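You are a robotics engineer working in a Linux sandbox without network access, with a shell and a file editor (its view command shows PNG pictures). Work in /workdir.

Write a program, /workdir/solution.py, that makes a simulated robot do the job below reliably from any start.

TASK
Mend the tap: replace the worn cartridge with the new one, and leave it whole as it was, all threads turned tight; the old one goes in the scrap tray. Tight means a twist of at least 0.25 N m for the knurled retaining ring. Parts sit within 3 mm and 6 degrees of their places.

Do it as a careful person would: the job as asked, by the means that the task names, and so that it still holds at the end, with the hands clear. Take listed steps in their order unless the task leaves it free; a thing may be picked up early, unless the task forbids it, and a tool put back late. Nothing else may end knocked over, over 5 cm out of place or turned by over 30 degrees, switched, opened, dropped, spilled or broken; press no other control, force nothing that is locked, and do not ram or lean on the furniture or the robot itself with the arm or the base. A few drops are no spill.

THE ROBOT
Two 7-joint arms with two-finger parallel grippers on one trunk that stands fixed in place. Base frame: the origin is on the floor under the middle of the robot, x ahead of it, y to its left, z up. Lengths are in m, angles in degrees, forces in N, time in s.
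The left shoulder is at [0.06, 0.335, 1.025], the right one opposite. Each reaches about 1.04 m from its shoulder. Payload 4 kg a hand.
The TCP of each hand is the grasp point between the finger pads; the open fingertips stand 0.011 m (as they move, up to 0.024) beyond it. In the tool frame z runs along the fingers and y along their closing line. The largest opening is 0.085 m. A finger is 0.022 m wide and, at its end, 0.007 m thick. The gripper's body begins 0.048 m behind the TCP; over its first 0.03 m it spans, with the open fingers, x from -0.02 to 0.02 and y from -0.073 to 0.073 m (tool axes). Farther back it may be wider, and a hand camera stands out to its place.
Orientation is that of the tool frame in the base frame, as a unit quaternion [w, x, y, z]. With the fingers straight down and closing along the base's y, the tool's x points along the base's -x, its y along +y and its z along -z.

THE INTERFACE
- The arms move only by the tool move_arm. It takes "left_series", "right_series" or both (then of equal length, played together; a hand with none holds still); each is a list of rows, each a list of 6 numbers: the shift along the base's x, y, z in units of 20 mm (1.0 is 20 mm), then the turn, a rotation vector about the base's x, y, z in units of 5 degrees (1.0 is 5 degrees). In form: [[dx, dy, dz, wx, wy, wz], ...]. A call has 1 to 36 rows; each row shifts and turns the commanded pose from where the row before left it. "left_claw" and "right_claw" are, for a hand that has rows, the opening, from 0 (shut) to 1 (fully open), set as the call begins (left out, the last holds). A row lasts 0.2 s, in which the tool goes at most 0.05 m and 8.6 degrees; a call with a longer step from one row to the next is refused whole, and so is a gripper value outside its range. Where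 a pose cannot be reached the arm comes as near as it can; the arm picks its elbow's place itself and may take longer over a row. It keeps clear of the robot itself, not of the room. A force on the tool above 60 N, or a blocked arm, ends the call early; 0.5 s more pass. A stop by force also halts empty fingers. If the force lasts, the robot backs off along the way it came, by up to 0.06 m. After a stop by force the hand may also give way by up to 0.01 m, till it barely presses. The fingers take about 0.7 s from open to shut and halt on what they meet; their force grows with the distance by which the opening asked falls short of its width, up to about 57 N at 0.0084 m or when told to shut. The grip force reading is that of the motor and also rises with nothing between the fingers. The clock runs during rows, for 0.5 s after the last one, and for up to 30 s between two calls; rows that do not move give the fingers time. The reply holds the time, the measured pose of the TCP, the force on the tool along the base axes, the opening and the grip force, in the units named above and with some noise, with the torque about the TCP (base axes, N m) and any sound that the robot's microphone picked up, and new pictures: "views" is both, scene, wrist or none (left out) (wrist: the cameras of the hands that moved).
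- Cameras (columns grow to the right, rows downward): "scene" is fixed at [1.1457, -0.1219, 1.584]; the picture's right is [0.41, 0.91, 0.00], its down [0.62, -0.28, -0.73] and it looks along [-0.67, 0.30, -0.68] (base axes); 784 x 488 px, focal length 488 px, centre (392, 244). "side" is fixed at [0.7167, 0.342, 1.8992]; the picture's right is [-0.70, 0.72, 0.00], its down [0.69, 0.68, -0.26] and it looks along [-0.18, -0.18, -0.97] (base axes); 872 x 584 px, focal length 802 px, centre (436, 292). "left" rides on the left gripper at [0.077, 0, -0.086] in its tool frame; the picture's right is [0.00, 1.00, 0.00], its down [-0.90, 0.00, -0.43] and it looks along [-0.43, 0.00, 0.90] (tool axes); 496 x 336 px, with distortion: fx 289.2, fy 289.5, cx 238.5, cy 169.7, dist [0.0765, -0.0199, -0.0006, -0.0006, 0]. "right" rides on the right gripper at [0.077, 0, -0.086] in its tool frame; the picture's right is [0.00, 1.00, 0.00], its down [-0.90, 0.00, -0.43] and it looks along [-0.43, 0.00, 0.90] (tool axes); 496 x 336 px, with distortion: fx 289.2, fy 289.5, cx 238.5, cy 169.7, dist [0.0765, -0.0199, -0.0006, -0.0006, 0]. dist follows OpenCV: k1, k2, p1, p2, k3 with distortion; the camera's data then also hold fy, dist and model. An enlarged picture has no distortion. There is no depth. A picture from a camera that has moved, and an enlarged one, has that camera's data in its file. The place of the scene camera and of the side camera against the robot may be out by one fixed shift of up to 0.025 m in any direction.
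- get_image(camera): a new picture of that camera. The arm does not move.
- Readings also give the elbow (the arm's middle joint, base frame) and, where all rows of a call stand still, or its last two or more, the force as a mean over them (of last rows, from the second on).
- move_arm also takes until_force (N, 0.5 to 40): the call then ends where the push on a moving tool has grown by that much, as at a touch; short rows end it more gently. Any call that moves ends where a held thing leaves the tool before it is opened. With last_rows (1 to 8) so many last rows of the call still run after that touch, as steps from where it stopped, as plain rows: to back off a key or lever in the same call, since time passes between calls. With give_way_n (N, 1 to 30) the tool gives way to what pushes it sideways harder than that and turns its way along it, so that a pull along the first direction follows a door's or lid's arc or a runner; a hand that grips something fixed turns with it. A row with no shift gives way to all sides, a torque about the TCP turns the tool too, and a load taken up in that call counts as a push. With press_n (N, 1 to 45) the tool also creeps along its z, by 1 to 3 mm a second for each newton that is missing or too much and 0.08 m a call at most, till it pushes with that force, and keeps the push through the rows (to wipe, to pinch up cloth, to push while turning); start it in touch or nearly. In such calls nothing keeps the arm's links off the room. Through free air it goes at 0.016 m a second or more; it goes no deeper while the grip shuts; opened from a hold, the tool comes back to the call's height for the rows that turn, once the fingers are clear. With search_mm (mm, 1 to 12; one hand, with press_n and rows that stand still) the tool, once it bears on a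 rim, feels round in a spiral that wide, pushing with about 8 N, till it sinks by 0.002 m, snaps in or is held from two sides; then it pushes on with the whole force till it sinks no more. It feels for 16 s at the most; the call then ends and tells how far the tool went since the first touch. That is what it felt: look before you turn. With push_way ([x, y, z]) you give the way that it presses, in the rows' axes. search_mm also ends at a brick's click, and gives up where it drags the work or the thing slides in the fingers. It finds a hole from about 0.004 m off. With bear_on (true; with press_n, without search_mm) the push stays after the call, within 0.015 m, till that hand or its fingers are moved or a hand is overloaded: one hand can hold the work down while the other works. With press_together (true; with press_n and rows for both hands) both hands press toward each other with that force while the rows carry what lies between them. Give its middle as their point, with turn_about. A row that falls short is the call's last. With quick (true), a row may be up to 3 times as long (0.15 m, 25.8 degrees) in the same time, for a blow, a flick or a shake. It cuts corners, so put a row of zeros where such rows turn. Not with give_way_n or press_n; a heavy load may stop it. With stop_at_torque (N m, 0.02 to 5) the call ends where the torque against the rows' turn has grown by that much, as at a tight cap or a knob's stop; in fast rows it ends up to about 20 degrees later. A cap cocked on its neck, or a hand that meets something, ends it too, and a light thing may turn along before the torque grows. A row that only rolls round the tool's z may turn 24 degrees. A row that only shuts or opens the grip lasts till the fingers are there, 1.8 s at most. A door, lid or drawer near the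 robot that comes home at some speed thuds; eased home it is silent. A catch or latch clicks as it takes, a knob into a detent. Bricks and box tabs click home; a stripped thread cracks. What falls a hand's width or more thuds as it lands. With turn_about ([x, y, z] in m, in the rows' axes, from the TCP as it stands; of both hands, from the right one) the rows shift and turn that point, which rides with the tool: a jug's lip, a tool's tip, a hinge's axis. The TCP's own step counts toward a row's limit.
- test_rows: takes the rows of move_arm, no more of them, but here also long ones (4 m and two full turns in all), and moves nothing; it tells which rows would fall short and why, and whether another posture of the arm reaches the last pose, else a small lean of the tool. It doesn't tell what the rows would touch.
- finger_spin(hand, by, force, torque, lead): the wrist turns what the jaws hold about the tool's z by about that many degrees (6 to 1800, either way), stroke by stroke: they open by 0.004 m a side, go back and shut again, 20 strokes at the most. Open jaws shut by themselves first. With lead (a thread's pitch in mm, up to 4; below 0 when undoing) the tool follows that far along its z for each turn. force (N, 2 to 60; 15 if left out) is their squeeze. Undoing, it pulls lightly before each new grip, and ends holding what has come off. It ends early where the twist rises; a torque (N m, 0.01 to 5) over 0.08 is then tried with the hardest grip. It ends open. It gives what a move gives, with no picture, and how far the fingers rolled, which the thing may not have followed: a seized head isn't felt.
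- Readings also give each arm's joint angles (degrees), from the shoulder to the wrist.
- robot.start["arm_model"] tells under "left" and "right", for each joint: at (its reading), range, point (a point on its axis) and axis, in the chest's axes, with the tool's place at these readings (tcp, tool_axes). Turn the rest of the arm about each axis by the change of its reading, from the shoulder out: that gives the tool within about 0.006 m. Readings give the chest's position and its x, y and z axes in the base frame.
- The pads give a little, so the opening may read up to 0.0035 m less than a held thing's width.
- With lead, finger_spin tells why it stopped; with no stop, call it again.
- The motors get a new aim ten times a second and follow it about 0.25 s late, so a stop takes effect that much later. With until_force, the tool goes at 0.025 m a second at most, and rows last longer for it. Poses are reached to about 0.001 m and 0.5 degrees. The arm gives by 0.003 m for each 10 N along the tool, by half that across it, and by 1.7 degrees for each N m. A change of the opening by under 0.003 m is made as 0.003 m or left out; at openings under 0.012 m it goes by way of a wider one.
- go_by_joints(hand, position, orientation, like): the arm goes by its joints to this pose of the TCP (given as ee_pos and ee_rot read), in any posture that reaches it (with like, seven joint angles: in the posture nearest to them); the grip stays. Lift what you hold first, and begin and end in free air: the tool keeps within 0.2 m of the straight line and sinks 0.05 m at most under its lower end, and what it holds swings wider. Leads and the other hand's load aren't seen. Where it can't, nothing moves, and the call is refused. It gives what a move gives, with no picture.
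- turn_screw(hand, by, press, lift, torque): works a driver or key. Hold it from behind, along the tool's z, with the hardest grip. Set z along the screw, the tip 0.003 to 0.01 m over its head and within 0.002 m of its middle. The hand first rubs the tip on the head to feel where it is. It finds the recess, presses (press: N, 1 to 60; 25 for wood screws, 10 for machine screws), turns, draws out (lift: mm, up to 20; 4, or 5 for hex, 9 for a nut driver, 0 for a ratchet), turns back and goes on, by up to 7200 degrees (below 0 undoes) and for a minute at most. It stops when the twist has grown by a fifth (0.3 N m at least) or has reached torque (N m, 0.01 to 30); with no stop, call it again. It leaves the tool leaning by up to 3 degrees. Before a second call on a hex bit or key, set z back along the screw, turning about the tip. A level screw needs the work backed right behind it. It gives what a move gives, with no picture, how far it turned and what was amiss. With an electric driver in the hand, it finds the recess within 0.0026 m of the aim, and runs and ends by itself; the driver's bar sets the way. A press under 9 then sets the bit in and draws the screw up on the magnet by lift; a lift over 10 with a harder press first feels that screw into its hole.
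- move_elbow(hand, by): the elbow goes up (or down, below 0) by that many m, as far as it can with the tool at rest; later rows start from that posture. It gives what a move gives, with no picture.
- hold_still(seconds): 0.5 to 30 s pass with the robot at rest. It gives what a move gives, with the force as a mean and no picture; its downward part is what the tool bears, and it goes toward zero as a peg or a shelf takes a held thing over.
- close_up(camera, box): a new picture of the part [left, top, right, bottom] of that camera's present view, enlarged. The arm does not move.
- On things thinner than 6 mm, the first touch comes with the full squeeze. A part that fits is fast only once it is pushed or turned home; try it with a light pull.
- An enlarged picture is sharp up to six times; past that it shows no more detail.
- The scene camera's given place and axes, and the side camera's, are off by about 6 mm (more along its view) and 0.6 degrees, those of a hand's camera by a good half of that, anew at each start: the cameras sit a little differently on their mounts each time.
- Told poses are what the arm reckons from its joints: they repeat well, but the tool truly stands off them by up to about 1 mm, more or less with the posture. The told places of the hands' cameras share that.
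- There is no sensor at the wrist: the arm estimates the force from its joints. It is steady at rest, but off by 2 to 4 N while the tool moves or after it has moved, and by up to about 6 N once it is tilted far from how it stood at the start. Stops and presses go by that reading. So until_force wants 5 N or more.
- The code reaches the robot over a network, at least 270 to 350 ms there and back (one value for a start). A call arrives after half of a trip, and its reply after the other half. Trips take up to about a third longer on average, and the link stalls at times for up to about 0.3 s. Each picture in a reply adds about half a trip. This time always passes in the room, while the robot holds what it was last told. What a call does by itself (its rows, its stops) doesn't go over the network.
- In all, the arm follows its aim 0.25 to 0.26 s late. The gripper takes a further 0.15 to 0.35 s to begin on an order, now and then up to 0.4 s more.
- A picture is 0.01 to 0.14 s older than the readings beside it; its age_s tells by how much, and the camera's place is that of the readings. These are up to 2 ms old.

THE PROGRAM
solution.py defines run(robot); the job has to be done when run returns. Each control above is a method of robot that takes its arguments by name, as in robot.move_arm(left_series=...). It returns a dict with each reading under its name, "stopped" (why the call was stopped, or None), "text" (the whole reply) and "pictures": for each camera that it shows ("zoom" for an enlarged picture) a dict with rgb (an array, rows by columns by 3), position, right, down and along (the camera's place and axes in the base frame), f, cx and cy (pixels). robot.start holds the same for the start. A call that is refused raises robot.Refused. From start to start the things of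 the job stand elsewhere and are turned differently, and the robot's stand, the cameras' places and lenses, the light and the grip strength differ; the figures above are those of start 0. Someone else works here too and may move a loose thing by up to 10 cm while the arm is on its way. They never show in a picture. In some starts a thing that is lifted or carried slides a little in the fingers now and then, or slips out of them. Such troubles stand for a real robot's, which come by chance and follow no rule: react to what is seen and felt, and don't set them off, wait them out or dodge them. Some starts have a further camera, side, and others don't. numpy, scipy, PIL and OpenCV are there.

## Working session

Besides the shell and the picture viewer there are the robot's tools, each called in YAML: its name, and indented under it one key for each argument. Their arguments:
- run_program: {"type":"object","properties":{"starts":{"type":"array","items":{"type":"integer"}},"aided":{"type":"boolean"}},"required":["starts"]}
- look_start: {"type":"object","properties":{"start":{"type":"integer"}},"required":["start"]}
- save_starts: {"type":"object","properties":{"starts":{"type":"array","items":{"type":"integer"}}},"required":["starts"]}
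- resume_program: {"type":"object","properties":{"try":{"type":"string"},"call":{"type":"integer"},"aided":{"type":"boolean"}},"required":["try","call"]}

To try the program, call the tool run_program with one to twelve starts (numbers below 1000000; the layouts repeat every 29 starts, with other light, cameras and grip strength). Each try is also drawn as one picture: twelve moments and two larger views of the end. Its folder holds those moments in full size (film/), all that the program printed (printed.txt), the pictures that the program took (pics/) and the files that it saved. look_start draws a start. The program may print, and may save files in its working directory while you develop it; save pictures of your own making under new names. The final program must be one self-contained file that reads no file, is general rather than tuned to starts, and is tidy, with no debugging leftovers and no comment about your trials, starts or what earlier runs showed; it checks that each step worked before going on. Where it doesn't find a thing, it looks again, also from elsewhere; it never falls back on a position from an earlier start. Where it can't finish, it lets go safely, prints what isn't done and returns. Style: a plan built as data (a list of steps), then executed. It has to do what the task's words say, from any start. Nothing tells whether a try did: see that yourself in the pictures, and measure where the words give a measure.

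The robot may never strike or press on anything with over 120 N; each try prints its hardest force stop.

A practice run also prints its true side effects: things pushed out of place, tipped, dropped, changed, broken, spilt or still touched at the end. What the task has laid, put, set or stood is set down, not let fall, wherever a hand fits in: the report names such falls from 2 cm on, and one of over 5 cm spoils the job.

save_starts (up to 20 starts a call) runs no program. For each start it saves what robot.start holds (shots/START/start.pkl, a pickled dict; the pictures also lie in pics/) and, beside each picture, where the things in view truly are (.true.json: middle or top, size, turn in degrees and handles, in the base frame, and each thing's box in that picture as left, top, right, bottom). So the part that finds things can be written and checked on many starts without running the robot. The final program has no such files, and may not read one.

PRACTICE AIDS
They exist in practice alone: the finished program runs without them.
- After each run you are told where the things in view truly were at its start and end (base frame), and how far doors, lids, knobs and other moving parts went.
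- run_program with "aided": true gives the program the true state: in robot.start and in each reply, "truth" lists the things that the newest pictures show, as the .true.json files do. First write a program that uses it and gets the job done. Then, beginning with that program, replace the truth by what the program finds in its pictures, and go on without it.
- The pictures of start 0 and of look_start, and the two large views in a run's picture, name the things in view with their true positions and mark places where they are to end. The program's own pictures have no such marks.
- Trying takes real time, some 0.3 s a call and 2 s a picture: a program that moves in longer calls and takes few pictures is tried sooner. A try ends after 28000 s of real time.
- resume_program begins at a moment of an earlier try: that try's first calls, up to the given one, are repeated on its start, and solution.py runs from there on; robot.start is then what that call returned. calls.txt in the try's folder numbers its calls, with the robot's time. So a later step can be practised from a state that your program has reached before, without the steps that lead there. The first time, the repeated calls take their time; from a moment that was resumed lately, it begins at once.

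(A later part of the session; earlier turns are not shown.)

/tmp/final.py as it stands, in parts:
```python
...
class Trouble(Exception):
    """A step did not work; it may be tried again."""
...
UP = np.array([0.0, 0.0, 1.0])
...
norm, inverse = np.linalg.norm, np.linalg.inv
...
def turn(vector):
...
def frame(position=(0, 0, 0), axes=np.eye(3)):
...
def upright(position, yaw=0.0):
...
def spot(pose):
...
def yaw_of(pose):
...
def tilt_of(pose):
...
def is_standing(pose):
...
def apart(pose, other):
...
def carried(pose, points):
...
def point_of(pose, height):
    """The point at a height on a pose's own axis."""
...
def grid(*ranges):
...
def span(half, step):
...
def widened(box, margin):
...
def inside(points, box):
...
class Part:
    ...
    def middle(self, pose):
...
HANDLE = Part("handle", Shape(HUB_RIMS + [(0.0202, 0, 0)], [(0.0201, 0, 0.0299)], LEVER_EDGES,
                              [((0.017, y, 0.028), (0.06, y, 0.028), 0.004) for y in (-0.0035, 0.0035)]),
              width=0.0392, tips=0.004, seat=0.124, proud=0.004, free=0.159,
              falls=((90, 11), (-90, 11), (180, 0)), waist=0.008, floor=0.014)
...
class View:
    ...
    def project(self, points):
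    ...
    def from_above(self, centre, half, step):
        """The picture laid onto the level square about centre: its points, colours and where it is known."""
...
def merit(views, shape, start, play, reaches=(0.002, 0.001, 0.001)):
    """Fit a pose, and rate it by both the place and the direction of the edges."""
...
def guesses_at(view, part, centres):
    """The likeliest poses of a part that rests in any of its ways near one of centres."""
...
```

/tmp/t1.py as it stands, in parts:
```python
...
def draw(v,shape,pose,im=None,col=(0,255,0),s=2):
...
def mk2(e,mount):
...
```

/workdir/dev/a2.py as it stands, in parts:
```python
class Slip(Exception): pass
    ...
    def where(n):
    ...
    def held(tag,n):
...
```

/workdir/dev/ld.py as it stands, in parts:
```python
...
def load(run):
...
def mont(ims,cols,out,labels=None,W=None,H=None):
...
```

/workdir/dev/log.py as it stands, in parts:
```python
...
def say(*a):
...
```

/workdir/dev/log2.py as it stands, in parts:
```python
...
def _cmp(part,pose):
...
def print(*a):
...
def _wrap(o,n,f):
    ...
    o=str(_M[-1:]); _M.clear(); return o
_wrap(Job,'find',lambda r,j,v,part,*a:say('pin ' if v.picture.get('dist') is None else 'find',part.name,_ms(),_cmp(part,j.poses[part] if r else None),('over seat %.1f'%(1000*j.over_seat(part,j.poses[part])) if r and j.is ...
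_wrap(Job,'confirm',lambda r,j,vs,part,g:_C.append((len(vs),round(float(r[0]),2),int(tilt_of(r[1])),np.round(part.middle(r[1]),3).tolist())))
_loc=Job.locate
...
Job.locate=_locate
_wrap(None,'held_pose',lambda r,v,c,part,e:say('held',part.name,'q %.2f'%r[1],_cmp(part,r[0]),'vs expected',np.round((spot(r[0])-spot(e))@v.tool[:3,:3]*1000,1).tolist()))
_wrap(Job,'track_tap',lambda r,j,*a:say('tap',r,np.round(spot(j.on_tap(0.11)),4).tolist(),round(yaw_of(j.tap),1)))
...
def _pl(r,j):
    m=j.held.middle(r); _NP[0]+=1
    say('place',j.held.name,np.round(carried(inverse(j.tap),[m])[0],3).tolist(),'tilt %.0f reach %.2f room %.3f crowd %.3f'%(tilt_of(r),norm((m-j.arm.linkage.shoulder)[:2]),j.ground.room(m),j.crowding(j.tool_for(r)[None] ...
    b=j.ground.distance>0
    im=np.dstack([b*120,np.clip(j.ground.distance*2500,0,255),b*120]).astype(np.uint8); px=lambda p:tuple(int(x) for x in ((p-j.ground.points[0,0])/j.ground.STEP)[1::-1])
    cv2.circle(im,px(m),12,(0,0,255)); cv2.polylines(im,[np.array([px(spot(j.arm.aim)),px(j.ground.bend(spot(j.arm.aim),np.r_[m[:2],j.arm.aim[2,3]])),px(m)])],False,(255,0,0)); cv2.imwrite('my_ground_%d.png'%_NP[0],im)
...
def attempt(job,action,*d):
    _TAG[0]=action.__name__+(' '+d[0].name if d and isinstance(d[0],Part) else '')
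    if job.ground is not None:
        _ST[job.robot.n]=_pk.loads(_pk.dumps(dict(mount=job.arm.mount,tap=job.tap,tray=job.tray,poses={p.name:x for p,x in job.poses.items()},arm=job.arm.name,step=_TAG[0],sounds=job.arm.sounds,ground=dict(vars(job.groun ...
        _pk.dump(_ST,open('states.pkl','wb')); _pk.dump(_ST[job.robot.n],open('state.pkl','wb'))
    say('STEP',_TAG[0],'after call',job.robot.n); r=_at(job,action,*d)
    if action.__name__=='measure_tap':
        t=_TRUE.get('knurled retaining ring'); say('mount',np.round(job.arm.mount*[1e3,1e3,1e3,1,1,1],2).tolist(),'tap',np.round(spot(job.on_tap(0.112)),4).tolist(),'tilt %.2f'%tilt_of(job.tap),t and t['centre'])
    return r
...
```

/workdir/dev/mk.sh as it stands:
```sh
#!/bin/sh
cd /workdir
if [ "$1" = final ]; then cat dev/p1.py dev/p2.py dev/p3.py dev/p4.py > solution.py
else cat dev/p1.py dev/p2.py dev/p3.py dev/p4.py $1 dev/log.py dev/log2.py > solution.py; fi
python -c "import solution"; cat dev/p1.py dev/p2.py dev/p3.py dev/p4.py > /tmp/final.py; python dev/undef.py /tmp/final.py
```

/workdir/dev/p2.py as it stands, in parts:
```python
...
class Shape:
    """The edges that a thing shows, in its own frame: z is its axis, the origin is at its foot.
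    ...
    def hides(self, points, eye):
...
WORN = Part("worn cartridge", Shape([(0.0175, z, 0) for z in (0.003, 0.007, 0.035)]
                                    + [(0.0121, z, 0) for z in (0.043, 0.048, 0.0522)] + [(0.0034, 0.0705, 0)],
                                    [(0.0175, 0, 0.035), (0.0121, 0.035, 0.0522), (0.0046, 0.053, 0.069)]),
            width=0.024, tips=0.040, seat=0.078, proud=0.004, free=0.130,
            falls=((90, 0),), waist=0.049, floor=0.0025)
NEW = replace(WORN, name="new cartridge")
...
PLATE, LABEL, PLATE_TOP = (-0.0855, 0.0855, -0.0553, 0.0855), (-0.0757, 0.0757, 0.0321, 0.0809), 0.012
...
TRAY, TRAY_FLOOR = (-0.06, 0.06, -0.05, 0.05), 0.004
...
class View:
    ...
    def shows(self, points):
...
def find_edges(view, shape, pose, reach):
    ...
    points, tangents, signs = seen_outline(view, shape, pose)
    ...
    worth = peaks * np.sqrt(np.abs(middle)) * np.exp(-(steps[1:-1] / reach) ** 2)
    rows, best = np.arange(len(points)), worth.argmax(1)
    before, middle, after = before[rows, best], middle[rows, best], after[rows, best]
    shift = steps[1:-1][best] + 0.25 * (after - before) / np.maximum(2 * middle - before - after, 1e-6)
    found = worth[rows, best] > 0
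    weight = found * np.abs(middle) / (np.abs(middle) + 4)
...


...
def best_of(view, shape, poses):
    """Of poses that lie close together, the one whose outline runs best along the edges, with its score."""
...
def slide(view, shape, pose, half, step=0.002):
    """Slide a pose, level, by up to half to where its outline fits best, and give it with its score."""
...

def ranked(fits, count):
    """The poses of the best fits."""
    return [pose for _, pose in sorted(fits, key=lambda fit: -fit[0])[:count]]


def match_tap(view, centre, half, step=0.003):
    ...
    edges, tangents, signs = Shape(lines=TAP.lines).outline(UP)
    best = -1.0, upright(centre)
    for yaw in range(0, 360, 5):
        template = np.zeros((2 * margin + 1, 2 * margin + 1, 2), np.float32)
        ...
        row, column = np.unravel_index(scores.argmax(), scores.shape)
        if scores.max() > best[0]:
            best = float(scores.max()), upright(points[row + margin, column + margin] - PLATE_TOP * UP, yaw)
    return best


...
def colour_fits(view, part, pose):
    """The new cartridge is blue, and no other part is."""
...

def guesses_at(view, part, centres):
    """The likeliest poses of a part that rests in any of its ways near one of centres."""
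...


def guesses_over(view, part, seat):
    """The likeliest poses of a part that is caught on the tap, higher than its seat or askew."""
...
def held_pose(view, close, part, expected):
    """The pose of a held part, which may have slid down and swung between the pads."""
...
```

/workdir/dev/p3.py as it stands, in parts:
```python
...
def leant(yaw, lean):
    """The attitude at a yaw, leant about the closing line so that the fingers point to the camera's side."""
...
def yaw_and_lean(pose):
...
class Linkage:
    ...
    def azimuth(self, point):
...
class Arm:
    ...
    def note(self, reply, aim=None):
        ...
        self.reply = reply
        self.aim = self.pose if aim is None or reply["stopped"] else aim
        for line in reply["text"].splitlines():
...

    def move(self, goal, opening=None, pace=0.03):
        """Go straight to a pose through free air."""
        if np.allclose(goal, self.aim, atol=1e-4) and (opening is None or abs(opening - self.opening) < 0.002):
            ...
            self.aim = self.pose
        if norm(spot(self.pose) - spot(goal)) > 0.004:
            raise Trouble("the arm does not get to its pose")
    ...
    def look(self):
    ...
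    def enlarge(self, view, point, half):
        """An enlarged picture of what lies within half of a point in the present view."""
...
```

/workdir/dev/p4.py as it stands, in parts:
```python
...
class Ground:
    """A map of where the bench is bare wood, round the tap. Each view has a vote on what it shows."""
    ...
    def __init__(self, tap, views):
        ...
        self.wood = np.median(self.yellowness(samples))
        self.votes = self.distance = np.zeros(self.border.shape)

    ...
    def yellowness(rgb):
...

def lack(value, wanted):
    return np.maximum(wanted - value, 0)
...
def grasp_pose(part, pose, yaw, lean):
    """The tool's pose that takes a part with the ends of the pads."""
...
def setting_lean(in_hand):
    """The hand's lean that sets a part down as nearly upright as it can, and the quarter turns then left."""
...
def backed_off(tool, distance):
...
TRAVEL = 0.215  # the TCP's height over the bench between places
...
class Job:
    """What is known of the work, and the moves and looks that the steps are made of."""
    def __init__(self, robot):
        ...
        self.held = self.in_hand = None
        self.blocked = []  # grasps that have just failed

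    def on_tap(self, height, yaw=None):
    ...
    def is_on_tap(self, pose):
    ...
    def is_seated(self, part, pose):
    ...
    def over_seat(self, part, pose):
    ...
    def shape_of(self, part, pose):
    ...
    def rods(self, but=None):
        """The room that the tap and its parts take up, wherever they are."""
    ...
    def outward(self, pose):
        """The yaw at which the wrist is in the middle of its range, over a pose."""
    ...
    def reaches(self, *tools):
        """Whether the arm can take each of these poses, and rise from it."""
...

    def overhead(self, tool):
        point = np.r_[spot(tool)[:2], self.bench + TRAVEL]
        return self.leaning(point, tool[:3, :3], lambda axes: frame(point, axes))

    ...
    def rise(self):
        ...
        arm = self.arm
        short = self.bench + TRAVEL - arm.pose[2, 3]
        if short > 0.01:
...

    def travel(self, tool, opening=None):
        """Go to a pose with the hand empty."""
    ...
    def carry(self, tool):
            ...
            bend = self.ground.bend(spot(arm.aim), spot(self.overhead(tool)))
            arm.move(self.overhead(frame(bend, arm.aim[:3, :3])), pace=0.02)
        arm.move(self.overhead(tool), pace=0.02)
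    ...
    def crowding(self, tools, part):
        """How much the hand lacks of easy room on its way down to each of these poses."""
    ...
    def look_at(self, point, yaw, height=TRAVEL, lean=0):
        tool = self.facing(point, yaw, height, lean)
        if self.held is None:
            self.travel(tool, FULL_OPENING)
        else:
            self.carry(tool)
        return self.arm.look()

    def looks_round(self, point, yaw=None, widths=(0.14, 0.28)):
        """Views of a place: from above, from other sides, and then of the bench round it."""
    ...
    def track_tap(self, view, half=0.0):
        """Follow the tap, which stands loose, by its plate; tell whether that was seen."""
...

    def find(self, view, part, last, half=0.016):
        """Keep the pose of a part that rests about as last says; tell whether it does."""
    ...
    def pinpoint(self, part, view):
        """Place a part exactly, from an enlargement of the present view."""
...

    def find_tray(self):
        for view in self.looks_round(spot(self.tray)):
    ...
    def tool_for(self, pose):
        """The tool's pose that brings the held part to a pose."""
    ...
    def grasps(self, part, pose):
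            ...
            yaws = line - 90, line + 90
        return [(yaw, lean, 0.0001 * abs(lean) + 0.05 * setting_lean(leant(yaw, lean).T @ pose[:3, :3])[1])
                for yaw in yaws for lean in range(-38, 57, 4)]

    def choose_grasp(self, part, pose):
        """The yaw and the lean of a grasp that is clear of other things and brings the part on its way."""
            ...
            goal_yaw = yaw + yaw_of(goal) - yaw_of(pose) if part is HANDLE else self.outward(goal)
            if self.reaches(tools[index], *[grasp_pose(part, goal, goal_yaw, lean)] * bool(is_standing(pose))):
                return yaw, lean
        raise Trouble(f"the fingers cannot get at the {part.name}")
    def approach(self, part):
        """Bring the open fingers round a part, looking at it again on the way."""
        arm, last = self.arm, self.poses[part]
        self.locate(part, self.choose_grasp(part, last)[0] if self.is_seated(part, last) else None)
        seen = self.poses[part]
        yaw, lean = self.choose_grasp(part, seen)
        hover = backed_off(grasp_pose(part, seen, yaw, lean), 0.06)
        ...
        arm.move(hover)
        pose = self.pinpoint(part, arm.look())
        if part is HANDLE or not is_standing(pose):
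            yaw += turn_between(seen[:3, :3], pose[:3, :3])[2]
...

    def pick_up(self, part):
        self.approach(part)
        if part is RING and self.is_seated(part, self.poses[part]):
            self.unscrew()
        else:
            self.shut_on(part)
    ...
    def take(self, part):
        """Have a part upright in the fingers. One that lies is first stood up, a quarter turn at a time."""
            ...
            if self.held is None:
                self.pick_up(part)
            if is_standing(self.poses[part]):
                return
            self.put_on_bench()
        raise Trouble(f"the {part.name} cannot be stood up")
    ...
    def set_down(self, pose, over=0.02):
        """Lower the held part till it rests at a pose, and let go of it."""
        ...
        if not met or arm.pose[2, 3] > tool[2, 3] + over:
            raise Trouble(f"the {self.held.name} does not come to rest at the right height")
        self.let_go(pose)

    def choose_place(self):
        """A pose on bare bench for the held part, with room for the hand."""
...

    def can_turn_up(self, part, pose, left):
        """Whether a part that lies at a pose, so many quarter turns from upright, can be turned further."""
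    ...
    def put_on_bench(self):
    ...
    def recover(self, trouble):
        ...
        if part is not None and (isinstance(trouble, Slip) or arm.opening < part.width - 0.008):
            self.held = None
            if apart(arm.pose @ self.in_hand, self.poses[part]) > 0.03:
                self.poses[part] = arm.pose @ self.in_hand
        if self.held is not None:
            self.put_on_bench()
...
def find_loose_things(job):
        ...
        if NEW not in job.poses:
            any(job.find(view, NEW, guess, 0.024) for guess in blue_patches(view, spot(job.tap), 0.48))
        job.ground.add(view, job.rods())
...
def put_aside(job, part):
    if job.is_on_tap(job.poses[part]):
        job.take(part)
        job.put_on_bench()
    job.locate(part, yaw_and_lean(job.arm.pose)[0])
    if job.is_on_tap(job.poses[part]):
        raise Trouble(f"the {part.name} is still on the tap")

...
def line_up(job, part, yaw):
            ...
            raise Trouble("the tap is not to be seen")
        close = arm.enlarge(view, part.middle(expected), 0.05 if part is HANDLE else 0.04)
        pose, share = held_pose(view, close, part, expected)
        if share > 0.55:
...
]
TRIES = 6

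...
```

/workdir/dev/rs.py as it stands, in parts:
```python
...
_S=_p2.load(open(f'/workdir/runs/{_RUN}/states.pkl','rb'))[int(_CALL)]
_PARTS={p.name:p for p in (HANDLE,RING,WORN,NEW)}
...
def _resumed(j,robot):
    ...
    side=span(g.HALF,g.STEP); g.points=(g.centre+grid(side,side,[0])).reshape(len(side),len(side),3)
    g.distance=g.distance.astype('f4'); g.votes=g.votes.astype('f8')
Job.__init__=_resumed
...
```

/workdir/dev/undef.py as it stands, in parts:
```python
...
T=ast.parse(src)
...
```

View /workdir/runs/022_start0/my_ground_4.png

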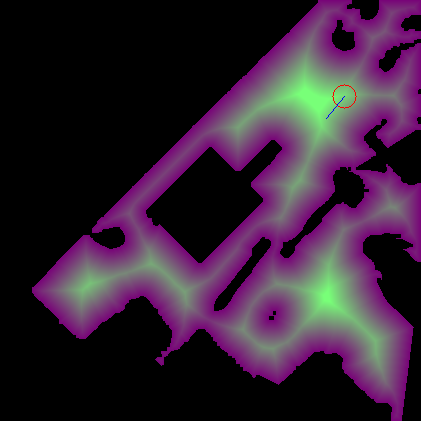

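```bash
cd /workdir; cat > /tmp/h1.py <<'E'
exec(open('/tmp/t1.py').read())
import pickle
L=load('022_start0'); S=pickle.load(open('/workdir/runs/022_start0/state.pkl','rb'))
ims=[]
def crop(v,im,p,s,h):
    u=(v.project(p)*s).astype(int); im=np.pad(im,((h,h),(h,h),(0,0))); return im[u[1]:u[1]+2*h,u[0]:u[0]+2*h]
def tp(e):
    t=e['truth']['mixer handle']; return t
for i,st in ((52,None),(41,None),(33,None),(53,None),(54,None),(55,None)):
    e=L[i]; v=mk2(e,S['mount']); t=tp(e); print(t)
    g=list(guesses_at(v,HANDLE,np.array([[t['centre'][0],t['centre'][1],0.8497]])))
    f=[merit([v],HANDLE.shape,x,[0.002,0.002,0.001,2,2,3],(0.003,0.002,0.001,0.001)) for x in g]
    print([(round(s,2),round(tilt_of(p))) for s,p in f])
    s,p=max(f,key=lambda x:x[0]); k=2 if e['zoom'] else 6
    ims.append(crop(v,draw(v,HANDLE.shape,p,s=k),HANDLE.middle(p),k,330))
mont(ims,3,'/tmp/v/m.png',None,560,560)
E
python /tmp/h1.py
```

```text
{'name': 'mixer handle', 'centre': [0.425, 0.616, 0.866], 'size': [0.082, 0.04, 0.034], 'yaw': -178.0, 'tilt': 90, 'foot_top_z': [0.838, 0.893]}
[(np.float64(0.3), 4), (np.float64(0.24), 89), (np.float64(0.73), 90), (np.float64(0.28), 178)]
{'name': 'mixer handle', 'centre': [0.391, 0.544, 0.866], 'size': [0.082, 0.04, 0.034], 'yaw': 62.0, 'tilt': 90, 'foot_top_z': [0.838, 0.893]}
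[(np.float64(0.26), 2), (np.float64(0.43), 92), (np.float64(0.75), 90), (np.float64(0.37), 177)]
{'name': 'mixer handle', 'centre': [0.341, 0.413, 0.867], 'size': [0.082, 0.04, 0.034], 'yaw': 83.0, 'tilt': 180, 'foot_top_z': [0.85, 0.884]}
[(np.float64(0.41), 2), (np.float64(0.25), 90), (np.float64(0.32), 92), (np.float64(0.7), 173)]
{'name': 'mixer handle', 'centre': [0.425, 0.616, 0.866], 'size': [0.082, 0.04, 0.034], 'yaw': -178.0, 'tilt': 90, 'foot_top_z': [0.838, 0.893]}
[(np.float64(0.31), 1), (np.float64(0.3), 93), (np.float64(0.36), 92), (np.float64(0.37), 177)]
{'name': 'mixer handle', 'centre': [0.425, 0.616, 0.866], 'size': [0.082, 0.04, 0.034], 'yaw': -178.0, 'tilt': 90, 'foot_top_z': [0.838, 0.893]}
[(np.float64(0.38), 2), (np.float64(0.32), 94), (np.float64(0.53), 88), (np.float64(0.41), 177)]
{'name': 'mixer handle', 'centre': [0.425, 0.616, 0.866], 'size': [0.082, 0.04, 0.034], 'yaw': -178.0, 'tilt': 90, 'foot_top_z': [0.838, 0.893]}
[(np.float64(0.33), 0), (np.float64(0.3), 88), (np.float64(0.45), 91), (np.float64(0.35), 176)]
```

View /tmp/v/m.png

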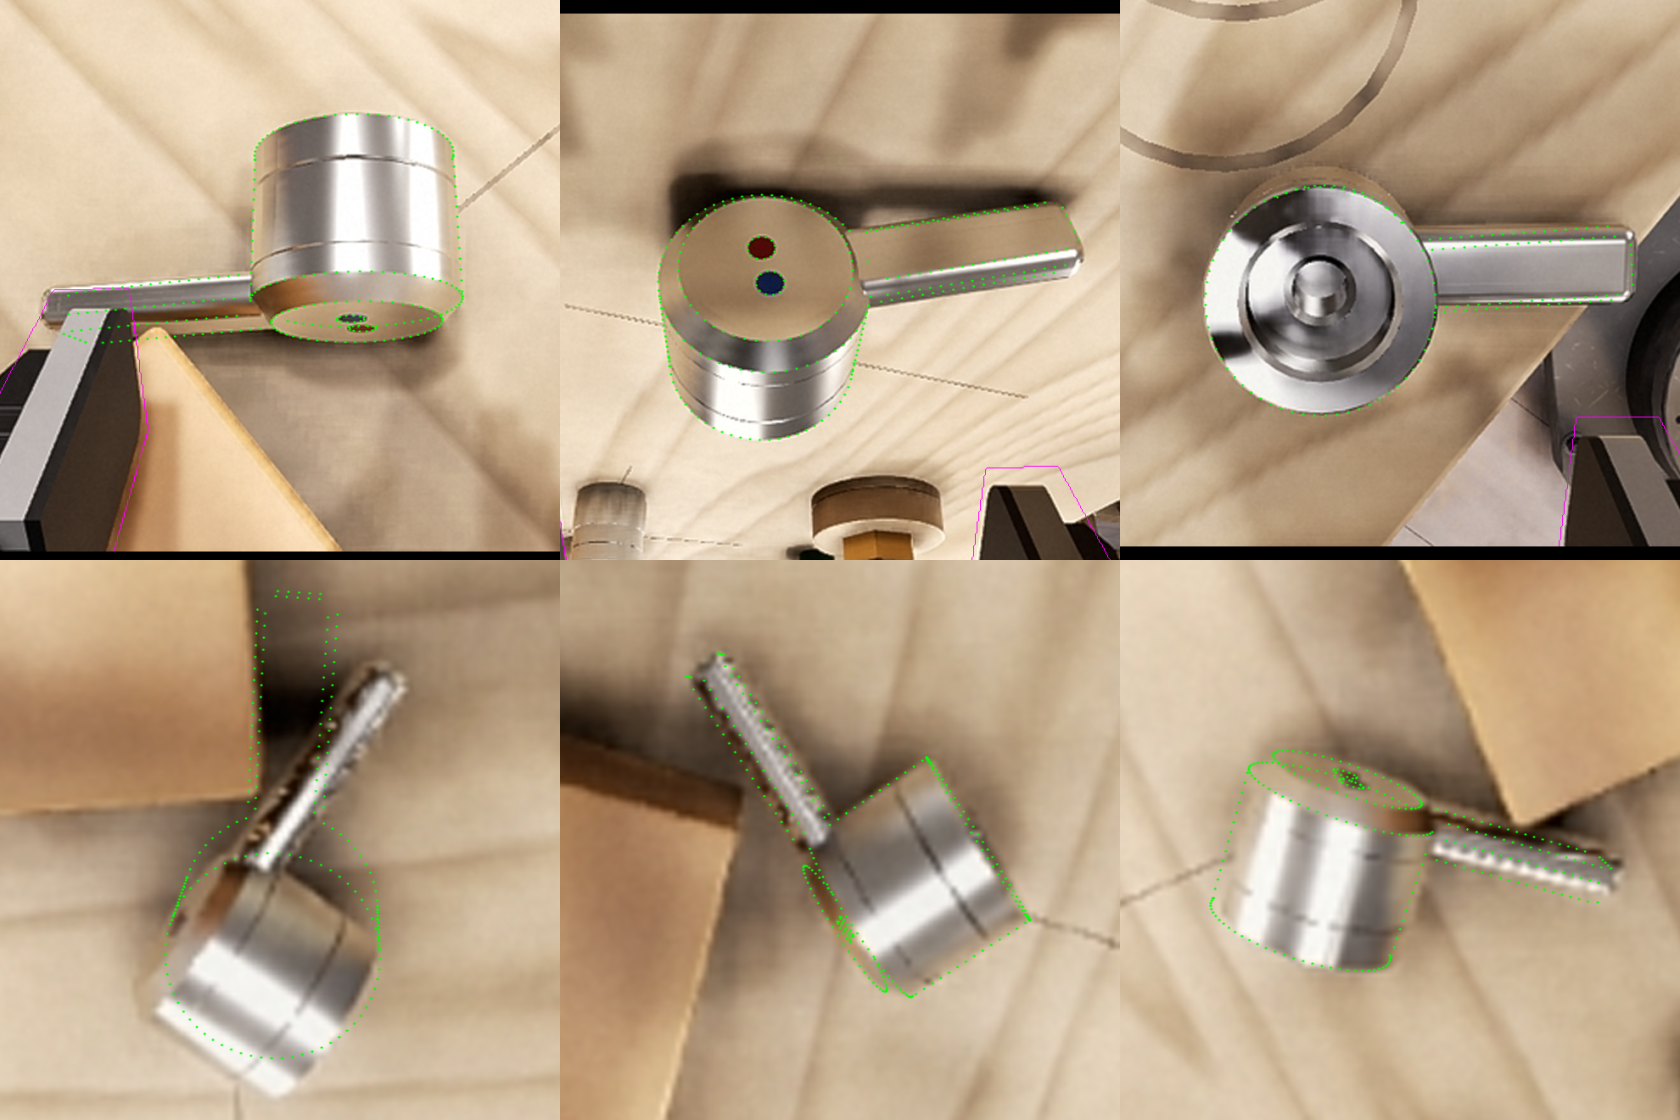

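```bash
cd /workdir; cat > /tmp/g4.py <<'E'
exec(open('/tmp/t1.py').read())
exec(open('/workdir/dev/p3.py').read()+open('/workdir/dev/p4.py').read())
import pickle,time,warnings; warnings.simplefilter('ignore')
ims=[];lab=[]
for run in sys.argv[1:]:
  L=load(run); S=pickle.load(open('/workdir/runs/%s/state.pkl'%run,'rb'))
  V=lambda t:[mk2(e,S['mount']) for e in L if not e['zoom'] and e['cam']==S['arm'] and e['tag'].startswith(t)]
  G=Ground(S['tap'],V('measure'))
  M=[v.from_above(G.centre,.42,.002) for v in V(('measure','find_loose'))]
  A=np.array([np.where(k[...,None],rgb,np.nan) for _,rgb,k in M]); med=np.nan_to_num(np.nanmedian(A,0))
  y=G.yellowness(med)-G.wood
  r=np.log((med[...,0]+10)/(med[...,2]+10)); r-=np.median(r[G.border])
  ims+=[med,cv2.applyColorMap(np.clip(y*500+128,0,255).astype('u1'),cv2.COLORMAP_JET)[...,::-1],cv2.applyColorMap(np.clip(r*400+128,0,255).astype('u1'),cv2.COLORMAP_JET)[...,::-1]]; lab+=[run,'g/b','r/b']
mont(ims,3,'/tmp/v/m.png',lab,500,500)
E
python /tmp/g4.py 021_start0 020_start2 019_start7
```

```text
(no output)
```

View /tmp/v/m.png

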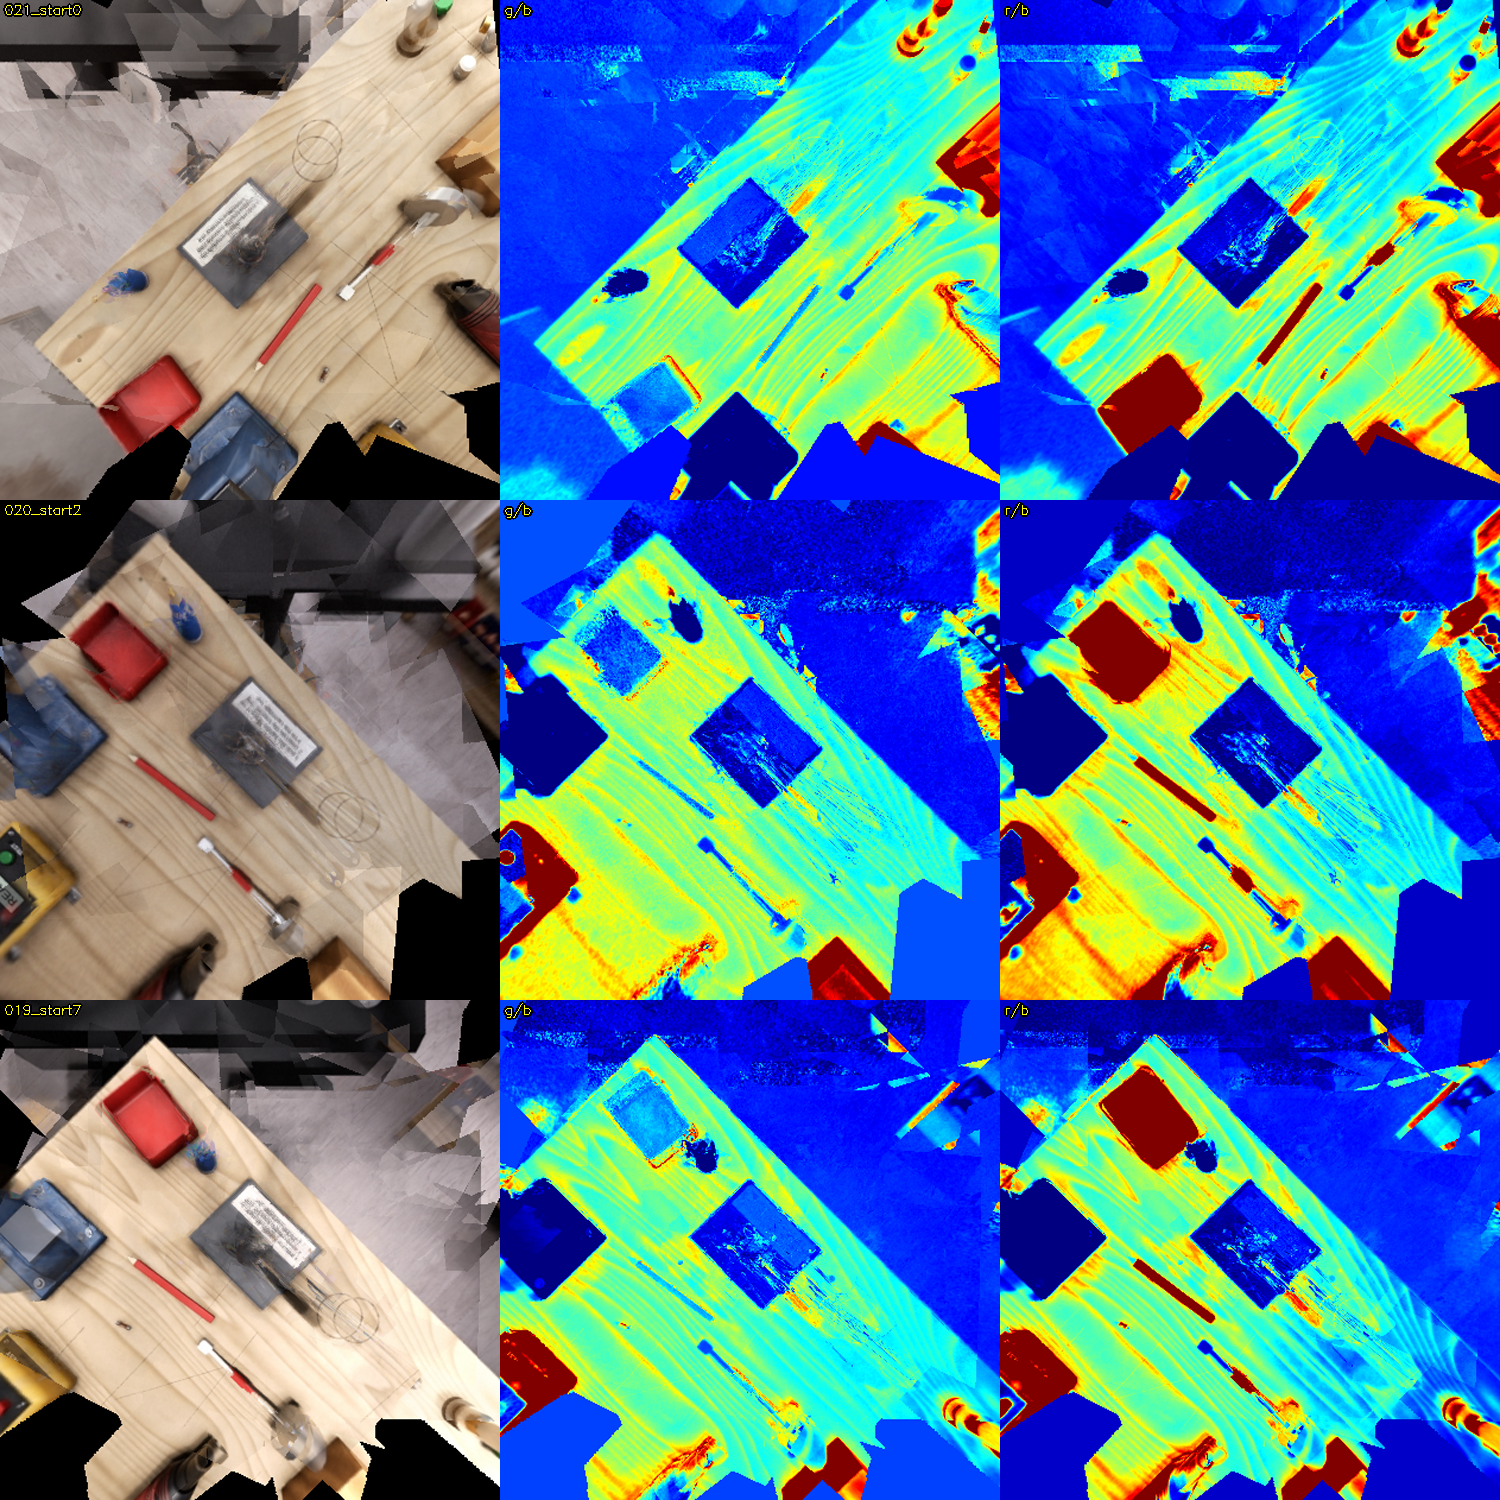

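```bash
cd /workdir; cp dev/p4.py dev/old/p4_b.py; cp dev/p2.py dev/old/p2_b.py; python - <<'E'
def sub(s,a,b):
    assert s.count(a)==1,(s.count(a),a); return s.replace(a,b)
def between(s,a,b,new):
    i=s.index(a); j=s.index(b,i); return s[:i]+new+s[j:]
s=open('dev/p2.py').read()
s=between(s,'def guesses_at(','def guesses_over(','''def guesses_at(view, part, centre):
    """The likeliest poses of a part that rests in any of its ways near a point."""
    for roll, pitch in ((0, 0), *part.falls):
        pose = part.resting(turn([0, pitch, 0]) @ turn([roll, 0, 0]))
        sectors = np.arange(0, 360, 6).reshape(6, -1) if part is HANDLE or roll == 90 else [[0]]
        yield from ranked([best([slide(view, part.shape, upright(centre, yaw) @ pose, 0.03) for yaw in yaws])
                           for yaws in sectors], 3)


''')
s=sub(s,'''def ranked(fits, count):
''','''def best(fits):
    """Of pairs of a score and a pose, the one that scores highest."""
    return max(fits, key=lambda fit: fit[0])


def ranked(fits, count):
''')
s=sub(s,"rows, best = np.arange(len(points)), worth.argmax(1)\n    before, middle, after = before[rows, best], middle[rows, best], after[rows, best]\n    shift = steps[1:-1][best] +",
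 "rows, peak = np.arange(len(points)), worth.argmax(1)\n    before, middle, after = before[rows, peak], middle[rows, peak], after[rows, peak]\n    shift = steps[1:-1][peak] +")
s=sub(s,"found = worth[rows, best] > 0","found = worth[rows, peak] > 0")
s=sub(s,"    best = -1.0, upright(centre)\n","    fits = []\n")
s=sub(s,"""        if scores.max() > best[0]:
            best = float(scores.max()), upright(points[row + margin, column + margin] - PLATE_TOP * UP, yaw)
    return best
""","""        fits.append((scores.max(), upright(points[row + margin, column + margin] - PLATE_TOP * UP, yaw)))
    return best(fits)
""")
open('dev/p2.py','w').write(s)

s=open('dev/p3.py').read()
s=sub(s,'''self.aim = self.pose if aim is None or reply["stopped"] else aim''','''self.aim = self.pose if aim is None or reply["stopped"] or "out of reach" in reply["text"] else aim''')
open('dev/p3.py','w').write(s)

s=open('dev/p4.py').read()
s=between(s,'        self.votes = self.distance =','def lack(','''        self.votes = self.to_thing = self.to_brink = np.zeros(self.border.shape)
        self.busy = np.zeros(self.border.shape, bool)

    @staticmethod
    def yellowness(rgb):
        return np.log((rgb[..., 1] + 10) / (rgb[..., 2] + 10))

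    def read(self, view, rods):
        """A view on the map: its colours, where it is not hidden by the rods, and where it shows sharp edges."""
        _, rgb, known = view.from_above(self.centre, self.HALF, self.STEP)
        known[known] = ~Shape(rods=rods).hides(self.points[known], spot(view.pose))
        known = cv2.erode(known.astype(np.uint8), np.ones((9, 9))) > 0
        rgb = cv2.GaussianBlur(cv2.morphologyEx(rgb, cv2.MORPH_CLOSE, np.ones((3, 3))), (0, 0), 0.8)
        return rgb, known, norm(np.gradient(np.log(rgb[..., 2] + 10)), axis=0) > 0.11

    def add(self, view, rods):
        rgb, known, sharp = self.read(view, rods)
        yellow, glare = self.yellowness(rgb) - self.wood, rgb[..., 1] > 235
        thing = morph(sharp | (yellow > 0.15) | (yellow < -0.09) & ~glare, cv2.MORPH_CLOSE, 7)
        self.busy |= morph(sharp & known, cv2.MORPH_DILATE, 5)
        self.vote(known * np.where(thing, -1.1, np.where(glare, 0.3, 1.0)))

    def avoid(self, point):
        self.vote(-4 * (self.distances(point) < 0.03))

    def vote(self, votes):
        self.votes = np.clip(self.votes + votes, -2, 2)
        taken = morph((self.votes <= 0) | self.under_tap, cv2.MORPH_OPEN, 3)
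        labels = cv2.connectedComponents(np.uint8(~taken))[1]
        bare = np.isin(labels, labels[self.border]) & ~taken
        off_bench = morph(~bare & ~self.under_tap, cv2.MORPH_OPEN, 61)
        self.to_thing, self.to_brink = (
            self.STEP * cv2.distanceTransform(np.pad(np.uint8(mask), 1), cv2.DIST_L2, 5)[1:-1, 1:-1]
            for mask in (bare, ~off_bench))

    def distances(self, point):
        return norm((self.points - point)[..., :2], axis=2)

    def cells(self, points):
        cells = np.round((points - self.points[0, 0])[..., :2] / self.STEP).astype(int)
        return tuple(np.moveaxis(np.clip(cells, 0, len(self.points) - 1), -1, 0))

    def room(self, points):
        """How far it is from each point to the nearest thing on the bench, or to its edge."""
        return self.to_thing[self.cells(points)]

    def risk(self, points):
        """How much too near the bench's edge each point is for a part that may fall there."""
        return lack(self.to_brink[self.cells(points)], 0.18)

    def bend(self, start, end):
        """The point by way of which a path from start to end is short, over bare bench and far from its edge."""
        bends = (start + end) / 2 + grid(span(0.12, 0.02), span(0.12, 0.02), [0])
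        costs = 0
        for tip in start, end:
            path = tip + np.linspace(0, 1, 16)[:, None, None] * (bends - tip)
            costs += norm(bends - tip, axis=1) * (1 + 60 * lack(self.room(path), 0.06) + 150 * self.risk(path)).mean(0)
        return bends[costs.argmin()]

    def news(self, view, rods, near):
        """A few places where a view shows some thing, those first that are new to the map and near a point."""
        _, known, sharp = self.read(view, rods)
        weight = np.where(self.busy, 0.15, 1) * np.exp(-self.distances(near) / 0.2) * (self.to_brink > 0)
        heat = cv2.GaussianBlur(known * sharp * weight, (0, 0), 0.013 / self.STEP)
        for _ in range(4):
            place = self.points[np.unravel_index(heat.argmax(), heat.shape)]
            if view.shows(place):
                sight = spot(view.pose) - place
                yield place + 0.018 * (sight / sight[2] - UP)
            heat[self.distances(place) < 0.05] = 0


def morph(mask, kind, size):
    return cv2.morphologyEx(np.uint8(mask), kind, cv2.getStructuringElement(cv2.MORPH_ELLIPSE, (size, size))) > 0


''')
s=sub(s,"        self.blocked = []  # grasps that have just failed\n","        self.fallen = set()  # parts that have not been seen since they slipped\n        self.blocked = []  # grasps that have just failed\n")
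s=sub(s,'''    def overhead(self, tool):
        point = np.r_[spot(tool)[:2], self.bench + TRAVEL]
''','''    def overhead(self, tool, height=TRAVEL):
        point = np.r_[spot(tool)[:2], self.bench + height]
''')
s=between(s,'''        short = self.bench + TRAVEL - arm.pose[2, 3]''','    def travel(','''        height = arm.pose[2, 3] - self.bench
        if height < TRAVEL - 0.01:
            arm.move(self.overhead(arm.aim, min(height + 0.055, TRAVEL)), pace=0.012, slack=0.03)
        if height < TRAVEL - 0.065:
            arm.move(self.overhead(arm.aim), slack=0.02)

''')
s=sub(s,"arm.move(self.overhead(frame(bend, arm.aim[:3, :3])), pace=0.02)","arm.move(self.overhead(frame(bend, arm.aim[:3, :3])), pace=0.02, slack=0.02)")
s=between(s,'    def find(self, view','    def find_tray(','''    def enlarge(self, view, part, pose):
        return self.arm.enlarge(view, part.middle(pose), 0.055 if part is HANDLE else 0.04)

    def find(self, view, part, last, wanted=0.55):
        """Place a part that rests about as last says, from the present view; tell whether it does."""
        shape, seated = self.shape_of(part, last), self.is_seated(part, last)
        start = last if seated else slide(view, shape, last, 0.022, 0.001)[1]
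        if part is HANDLE or not is_standing(last):
            pivot = spot(start) if is_standing(last) else part.middle(start)
            start = best_of(view, shape, upright(pivot, span(12, 1)) @ frame(-pivot) @ start)[1]
        close = self.enlarge(view, part, start)
        play = [0.001, 0.001, 0.0001, 0, 0, 2] if tilt_of(last) < 3 else [0.001, 0.001, 0.0003, 1, 1, 2]
        if seated:
            heights = part.seat + np.arange(-0.002, 0.01, 0.0005)
            start = best_of(close, shape, upright([point_of(self.tap, z) for z in heights], yaw_of(start)))[1]
            play = [0.0002, 0.0002, 0.001, 0, 0, 2]
        score, pose = merit([close], shape, start, play, (0.002, 0.001, 0.0005))
        if score < wanted or not colour_fits(close, part, pose):
            return False
        self.poses[part] = pose
        return True

    def fit_freely(self, closes, part, guess):
        score, pose = merit(closes, self.shape_of(part, guess), guess, [0.002, 0.002, 0.001, 2, 2, 3],
                            (0.003, 0.002, 0.001, 0.0005))
        return score * any(colour_fits(close, part, pose) for close in closes), pose

    def sightings(self, view, part):
        """Where the present view may show a lost part: each place with its enlargement and its best poses."""
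        last, seat, leads = self.poses[part], self.on_tap(part.seat), []
        if apart(last, seat) < 0.1 and view.shows(part.middle(seat)):
            leads.append((part.middle(seat), guesses_over(view, part, seat)))
        for place in self.ground.news(view, self.rods(part), spot(last)):
            local = carried(inverse(self.tap), place[None])[0]
            levels = [level for level, there in ((0, not inside(local, widened(PLATE, -0.02))),
                                                 (PLATE_TOP, inside(local, widened(PLATE, 0.02)))) if there]
            leads.append((place, [pose for level in levels for pose in guesses_at(view, part, place + level * UP)]))
        for place, guesses in leads:
            close = self.arm.enlarge(view, place + 0.015 * UP, 0.06)
            yield place, close, ranked([self.fit_freely([close], part, guess) for guess in guesses], 2)

    def locate(self, part, yaw=None):
        """Find a part where it was last, or else anywhere round there, where two views have to agree."""
        earlier = []
        for index, view in enumerate(self.looks_round(part.middle(self.poses[part]), yaw)):
            if apart(view.tool, self.tap) < 0.1:
                self.track_tap(view)
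            if index == 0 and part not in self.fallen and self.find(view, part, self.poses[part]):
                return self.poses[part]
            present = list(self.sightings(view, part))
            fits = [self.fit_freely([one[1], other[1]], part, guess) for one in present for other in earlier
                    if norm(one[0] - other[0]) < 0.045 for guess in one[2] + other[2]]
            earlier += present
            if fits and best(fits)[0] > 0.52:
                self.fallen.discard(part)
                self.poses[part] = best(fits)[1]
                self.ground.add(view, self.rods())
                return self.poses[part]
        raise Trouble(f"the {part.name} is not to be seen")

    def inspect(self, part):
        """How far a part on the tap stands over its seat."""
        pose = self.locate(part)
        if not self.is_seated(part, pose):
            raise Trouble(f"the {part.name} does not sit on the tap")
        return self.over_seat(part, pose)

''')
s=sub(s,'''        return [(yaw, lean, 0.0001 * abs(lean) + 0.05 * setting_lean(leant(yaw, lean).T @ pose[:3, :3])[1])
                for yaw in yaws for lean in range(-38, 57, 4)]
''','''        if part is WORN:  # it may lie in the tray as it lies now
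            return [(yaw, lean, 0.0012 * abs(lean)) for yaw in yaws for lean in range(-30, 42, 6)]
        return [(yaw, lean, 0.0001 * abs(lean) + 0.05 * setting_lean(leant(yaw, lean).T @ pose[:3, :3])[1])
                for yaw in yaws for lean in range(-38, 57, 4)]
''')
s=sub(s,'''            if self.reaches(tools[index], *[grasp_pose(part, goal, goal_yaw, lean)] * bool(is_standing(pose))):
''','''            at_goal = [grasp_pose(part, goal, goal_yaw, lean)] if is_standing(pose) else []
            if self.reaches(tools[index], backed_off(tools[index], 0.06), *at_goal):
''')
s=sub(s,'''        self.locate(part, self.choose_grasp(part, last)[0] if self.is_seated(part, last) else None)
        seen = self.poses[part]
''','''        seen = self.locate(part, self.choose_grasp(part, last)[0] if self.is_seated(part, last) else None)
''')
s=sub(s,'''        pose = self.pinpoint(part, arm.look())
''','''        if not self.find(arm.look(), part, seen, 0.48):
            raise Trouble(f"the {part.name} is no longer where it was seen")
        pose = self.poses[part]
''')
s=sub(s,'''            raise Trouble(f"the {self.held.name} does not come to rest at the right height")
''','''            self.ground.avoid(self.held.middle(pose))
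            raise Trouble(f"the {self.held.name} does not come to rest at the right height")
''')
s=between(s,'    def choose_place(self):','    def can_turn_up(','''    def places(self, points):
        """Poses in which the held part can be set down at these points, and the wrist's twist for each."""
        index, twists = grid(range(len(points)), np.arange(-120, 121, 30)).T.astype(int)
        resting = self.held.resting(leant(0, setting_lean(self.in_hand)[0]) @ self.in_hand[:3, :3])
        return upright(points[index], self.arm.linkage.azimuth(points[index]) + 180 + twists) @ resting, twists

    def choose_place(self):
        """A pose on bare bench for the held part, with room for the hand."""
        part, shoulder, left = self.held, self.arm.linkage.shoulder, setting_lean(self.in_hand)[1]
        points = self.ground.points[::8, ::8].reshape(-1, 3)
        reach = norm((points - shoulder)[:, :2], axis=1)
        points = points[(self.ground.room(points) > 0.032) & (reach > 0.36) & (reach < 0.72)]
        if not len(points):
            raise Trouble("there is no room on the bench")
        poses, twists = self.places(points)
        tools, points = self.tool_for(poses), part.middle(poses)
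        room = self.ground.room(carried(poses, part.shape.points[::6])).min(1)
        others = [self.tray] + [pose for other, pose in self.poses.items() if other is not part]
        alone = np.min([norm((points - spot(pose))[:, :2], axis=1) for pose in others], 0)
        costs = (self.crowding(tools, part) + lack(room, 0.045) + 5 * lack(room, 0.012) + 0.3 * self.ground.risk(points)
                 + 0.3 * lack(alone, 0.13) + 3 * lack(alone, 0.075) + 0.03 * norm(points - spot(self.tap), axis=1)
                 + 0.15 * lack(0.6, norm((points - shoulder)[:, :2], axis=1)) + 0.00005 * np.abs(twists))
        for index in np.argsort(costs)[:400]:
            if self.reaches(tools[index]) and (part is WORN or not left or self.can_turn_up(part, poses[index], left)):
                return poses[index]
        raise Trouble("there is no room within reach")

''')
s=sub(s,'''            self.held = None
            if apart(arm.pose @ self.in_hand, self.poses[part]) > 0.03:
                self.poses[part] = arm.pose @ self.in_hand
''','''            self.held, self.poses[part] = None, arm.pose @ self.in_hand
            self.fallen.add(part)
''')
s=sub(s,"any(job.find(view, NEW, guess, 0.024) for","any(job.find(view, NEW, guess) for")
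s=sub(s,'''    job.locate(part, yaw_and_lean(job.arm.pose)[0])
    if job.is_on_tap(job.poses[part]):
''','''    if job.is_on_tap(job.locate(part, yaw_and_lean(job.arm.pose)[0])):
''')
s=sub(s,'''    job.take(part)
    job.find_tray()
    job.set_down(upright(point_of(job.tray, TRAY_FLOOR), job.outward(job.tray)))
''','''    job.pick_up(part)
    job.find_tray()
    poses, twists = job.places(point_of(job.tray, TRAY_FLOOR)[None])
    costs = job.crowding(job.tool_for(poses), part) + 0.0002 * np.abs(twists)
    poses = [pose for pose in poses[np.argsort(costs)] if job.reaches(job.tool_for(pose))]
    if not poses:
        raise Trouble("the scrap tray is out of reach")
    job.set_down(poses[0])
''')
s=sub(s,"close = arm.enlarge(view, part.middle(expected), 0.05 if part is HANDLE else 0.04)\n        pose, share = held_pose(view, close, part, expected)","pose, share = held_pose(view, job.enlarge(view, part, expected), part, expected)")
s=sub(s,'''    def pick_up(self, part):
        self.approach(part)
''','''    def pick_up(self, part):
        if self.held is not None:
            self.put_on_bench()
        self.approach(part)
''')
s=sub(s,'''            if self.held is None:
                self.pick_up(part)
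            if is_standing(self.poses[part]):
                return
            self.put_on_bench()
''','''            self.pick_up(part)
            if is_standing(self.poses[part]):
                return
''')
s=sub(s,"TRIES = 6","TRIES = 8")
open('dev/p4.py','w').write(s)

s=open('dev/p3.py').read()
s=sub(s,'''    def move(self, goal, opening=None, pace=0.03):
        """Go straight to a pose through free air."""''','''    def move(self, goal, opening=None, pace=0.03, slack=0.004):
        """Go straight to a pose through free air, or to within slack of it."""''')
s=sub(s,"if norm(spot(self.pose) - spot(goal)) > 0.004:","if norm(spot(self.pose) - spot(goal)) > slack:")
open('dev/p3.py','w').write(s)

s=open('dev/log2.py').read()
s=between(s,"_wrap(Job,'confirm'","_wrap(None,'held_pose'","""_wrap(Job,'fit_freely',lambda r,j,vs,part,g:_C.append((len(vs),round(float(r[0]),2),int(tilt_of(r[1])),np.round(part.middle(r[1]),3).tolist())))
_loc=Job.locate
def _locate(j,part,*a):
    _C.clear(); t=_tm.time(); n0=j.robot.n
    try: return _loc(j,part,*a)
    finally:
        if _C:
            out=[]
            for c in sorted([c for c in _C if c[0]==2],key=lambda c:-c[1]):
                if not any(abs(c[2]-o[2])<30 and norm(np.subtract(c[3],o[3]))<0.01 for o in out): out.append(c)
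            say('search',part.name,'calls',j.robot.n-n0,'%.0fs'%(_tm.time()-t),_cmp(part,j.poses[part]),[o[1:] for o in out[:3]])
Job.locate=_locate
""")
s=s.replace("'pin ' if v.picture.get('dist') is None else 'find'","'pin ' if a[1:] else 'find'").replace("j.ground.distance","j.ground.to_thing").replace("distance=job.ground.distance.astype('f2'),","to_thing=None,to_brink=None,").replace("sounds=job.arm.sounds,","sounds=job.arm.sounds,fallen=[p.name for p in job.fallen],")
s=s.replace("'tilt %.0f reach %.2f room %.3f crowd %.3f'%(tilt_of(r),","'tilt %.0f risk %.3f reach %.2f room %.3f crowd %.3f'%(tilt_of(r),j.ground.risk(m),")
s=s.replace("np.dstack([b*120,np.clip(j.ground.to_thing*2500,0,255),b*120])","np.dstack([b*120+(j.ground.to_brink>0)*100,np.clip(j.ground.to_thing*2500,0,255),b*120])")
s+="_wrap(Ground,'bend',lambda r,g,a,b:say('bend',np.round(r[:2],3).tolist(),'brink %.3f'%g.to_brink[g.cells(r)]))\n"
open('dev/log2.py','w').write(s)
s=open('dev/rs.py').read()
s=s.replace("g.distance=g.distance.astype('f4'); g.votes=g.votes.astype('f8')","g.votes=g.votes.astype('f8'); g.vote(0); j.fallen={_PARTS[n] for n in _S.get('fallen',[])}")
open('dev/rs.py','w').write(s)
E
sh dev/mk.sh | tail -4
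```

```text
unused local middle in measure_tap
unused globals ['run']
unused methods []
long lines []
```

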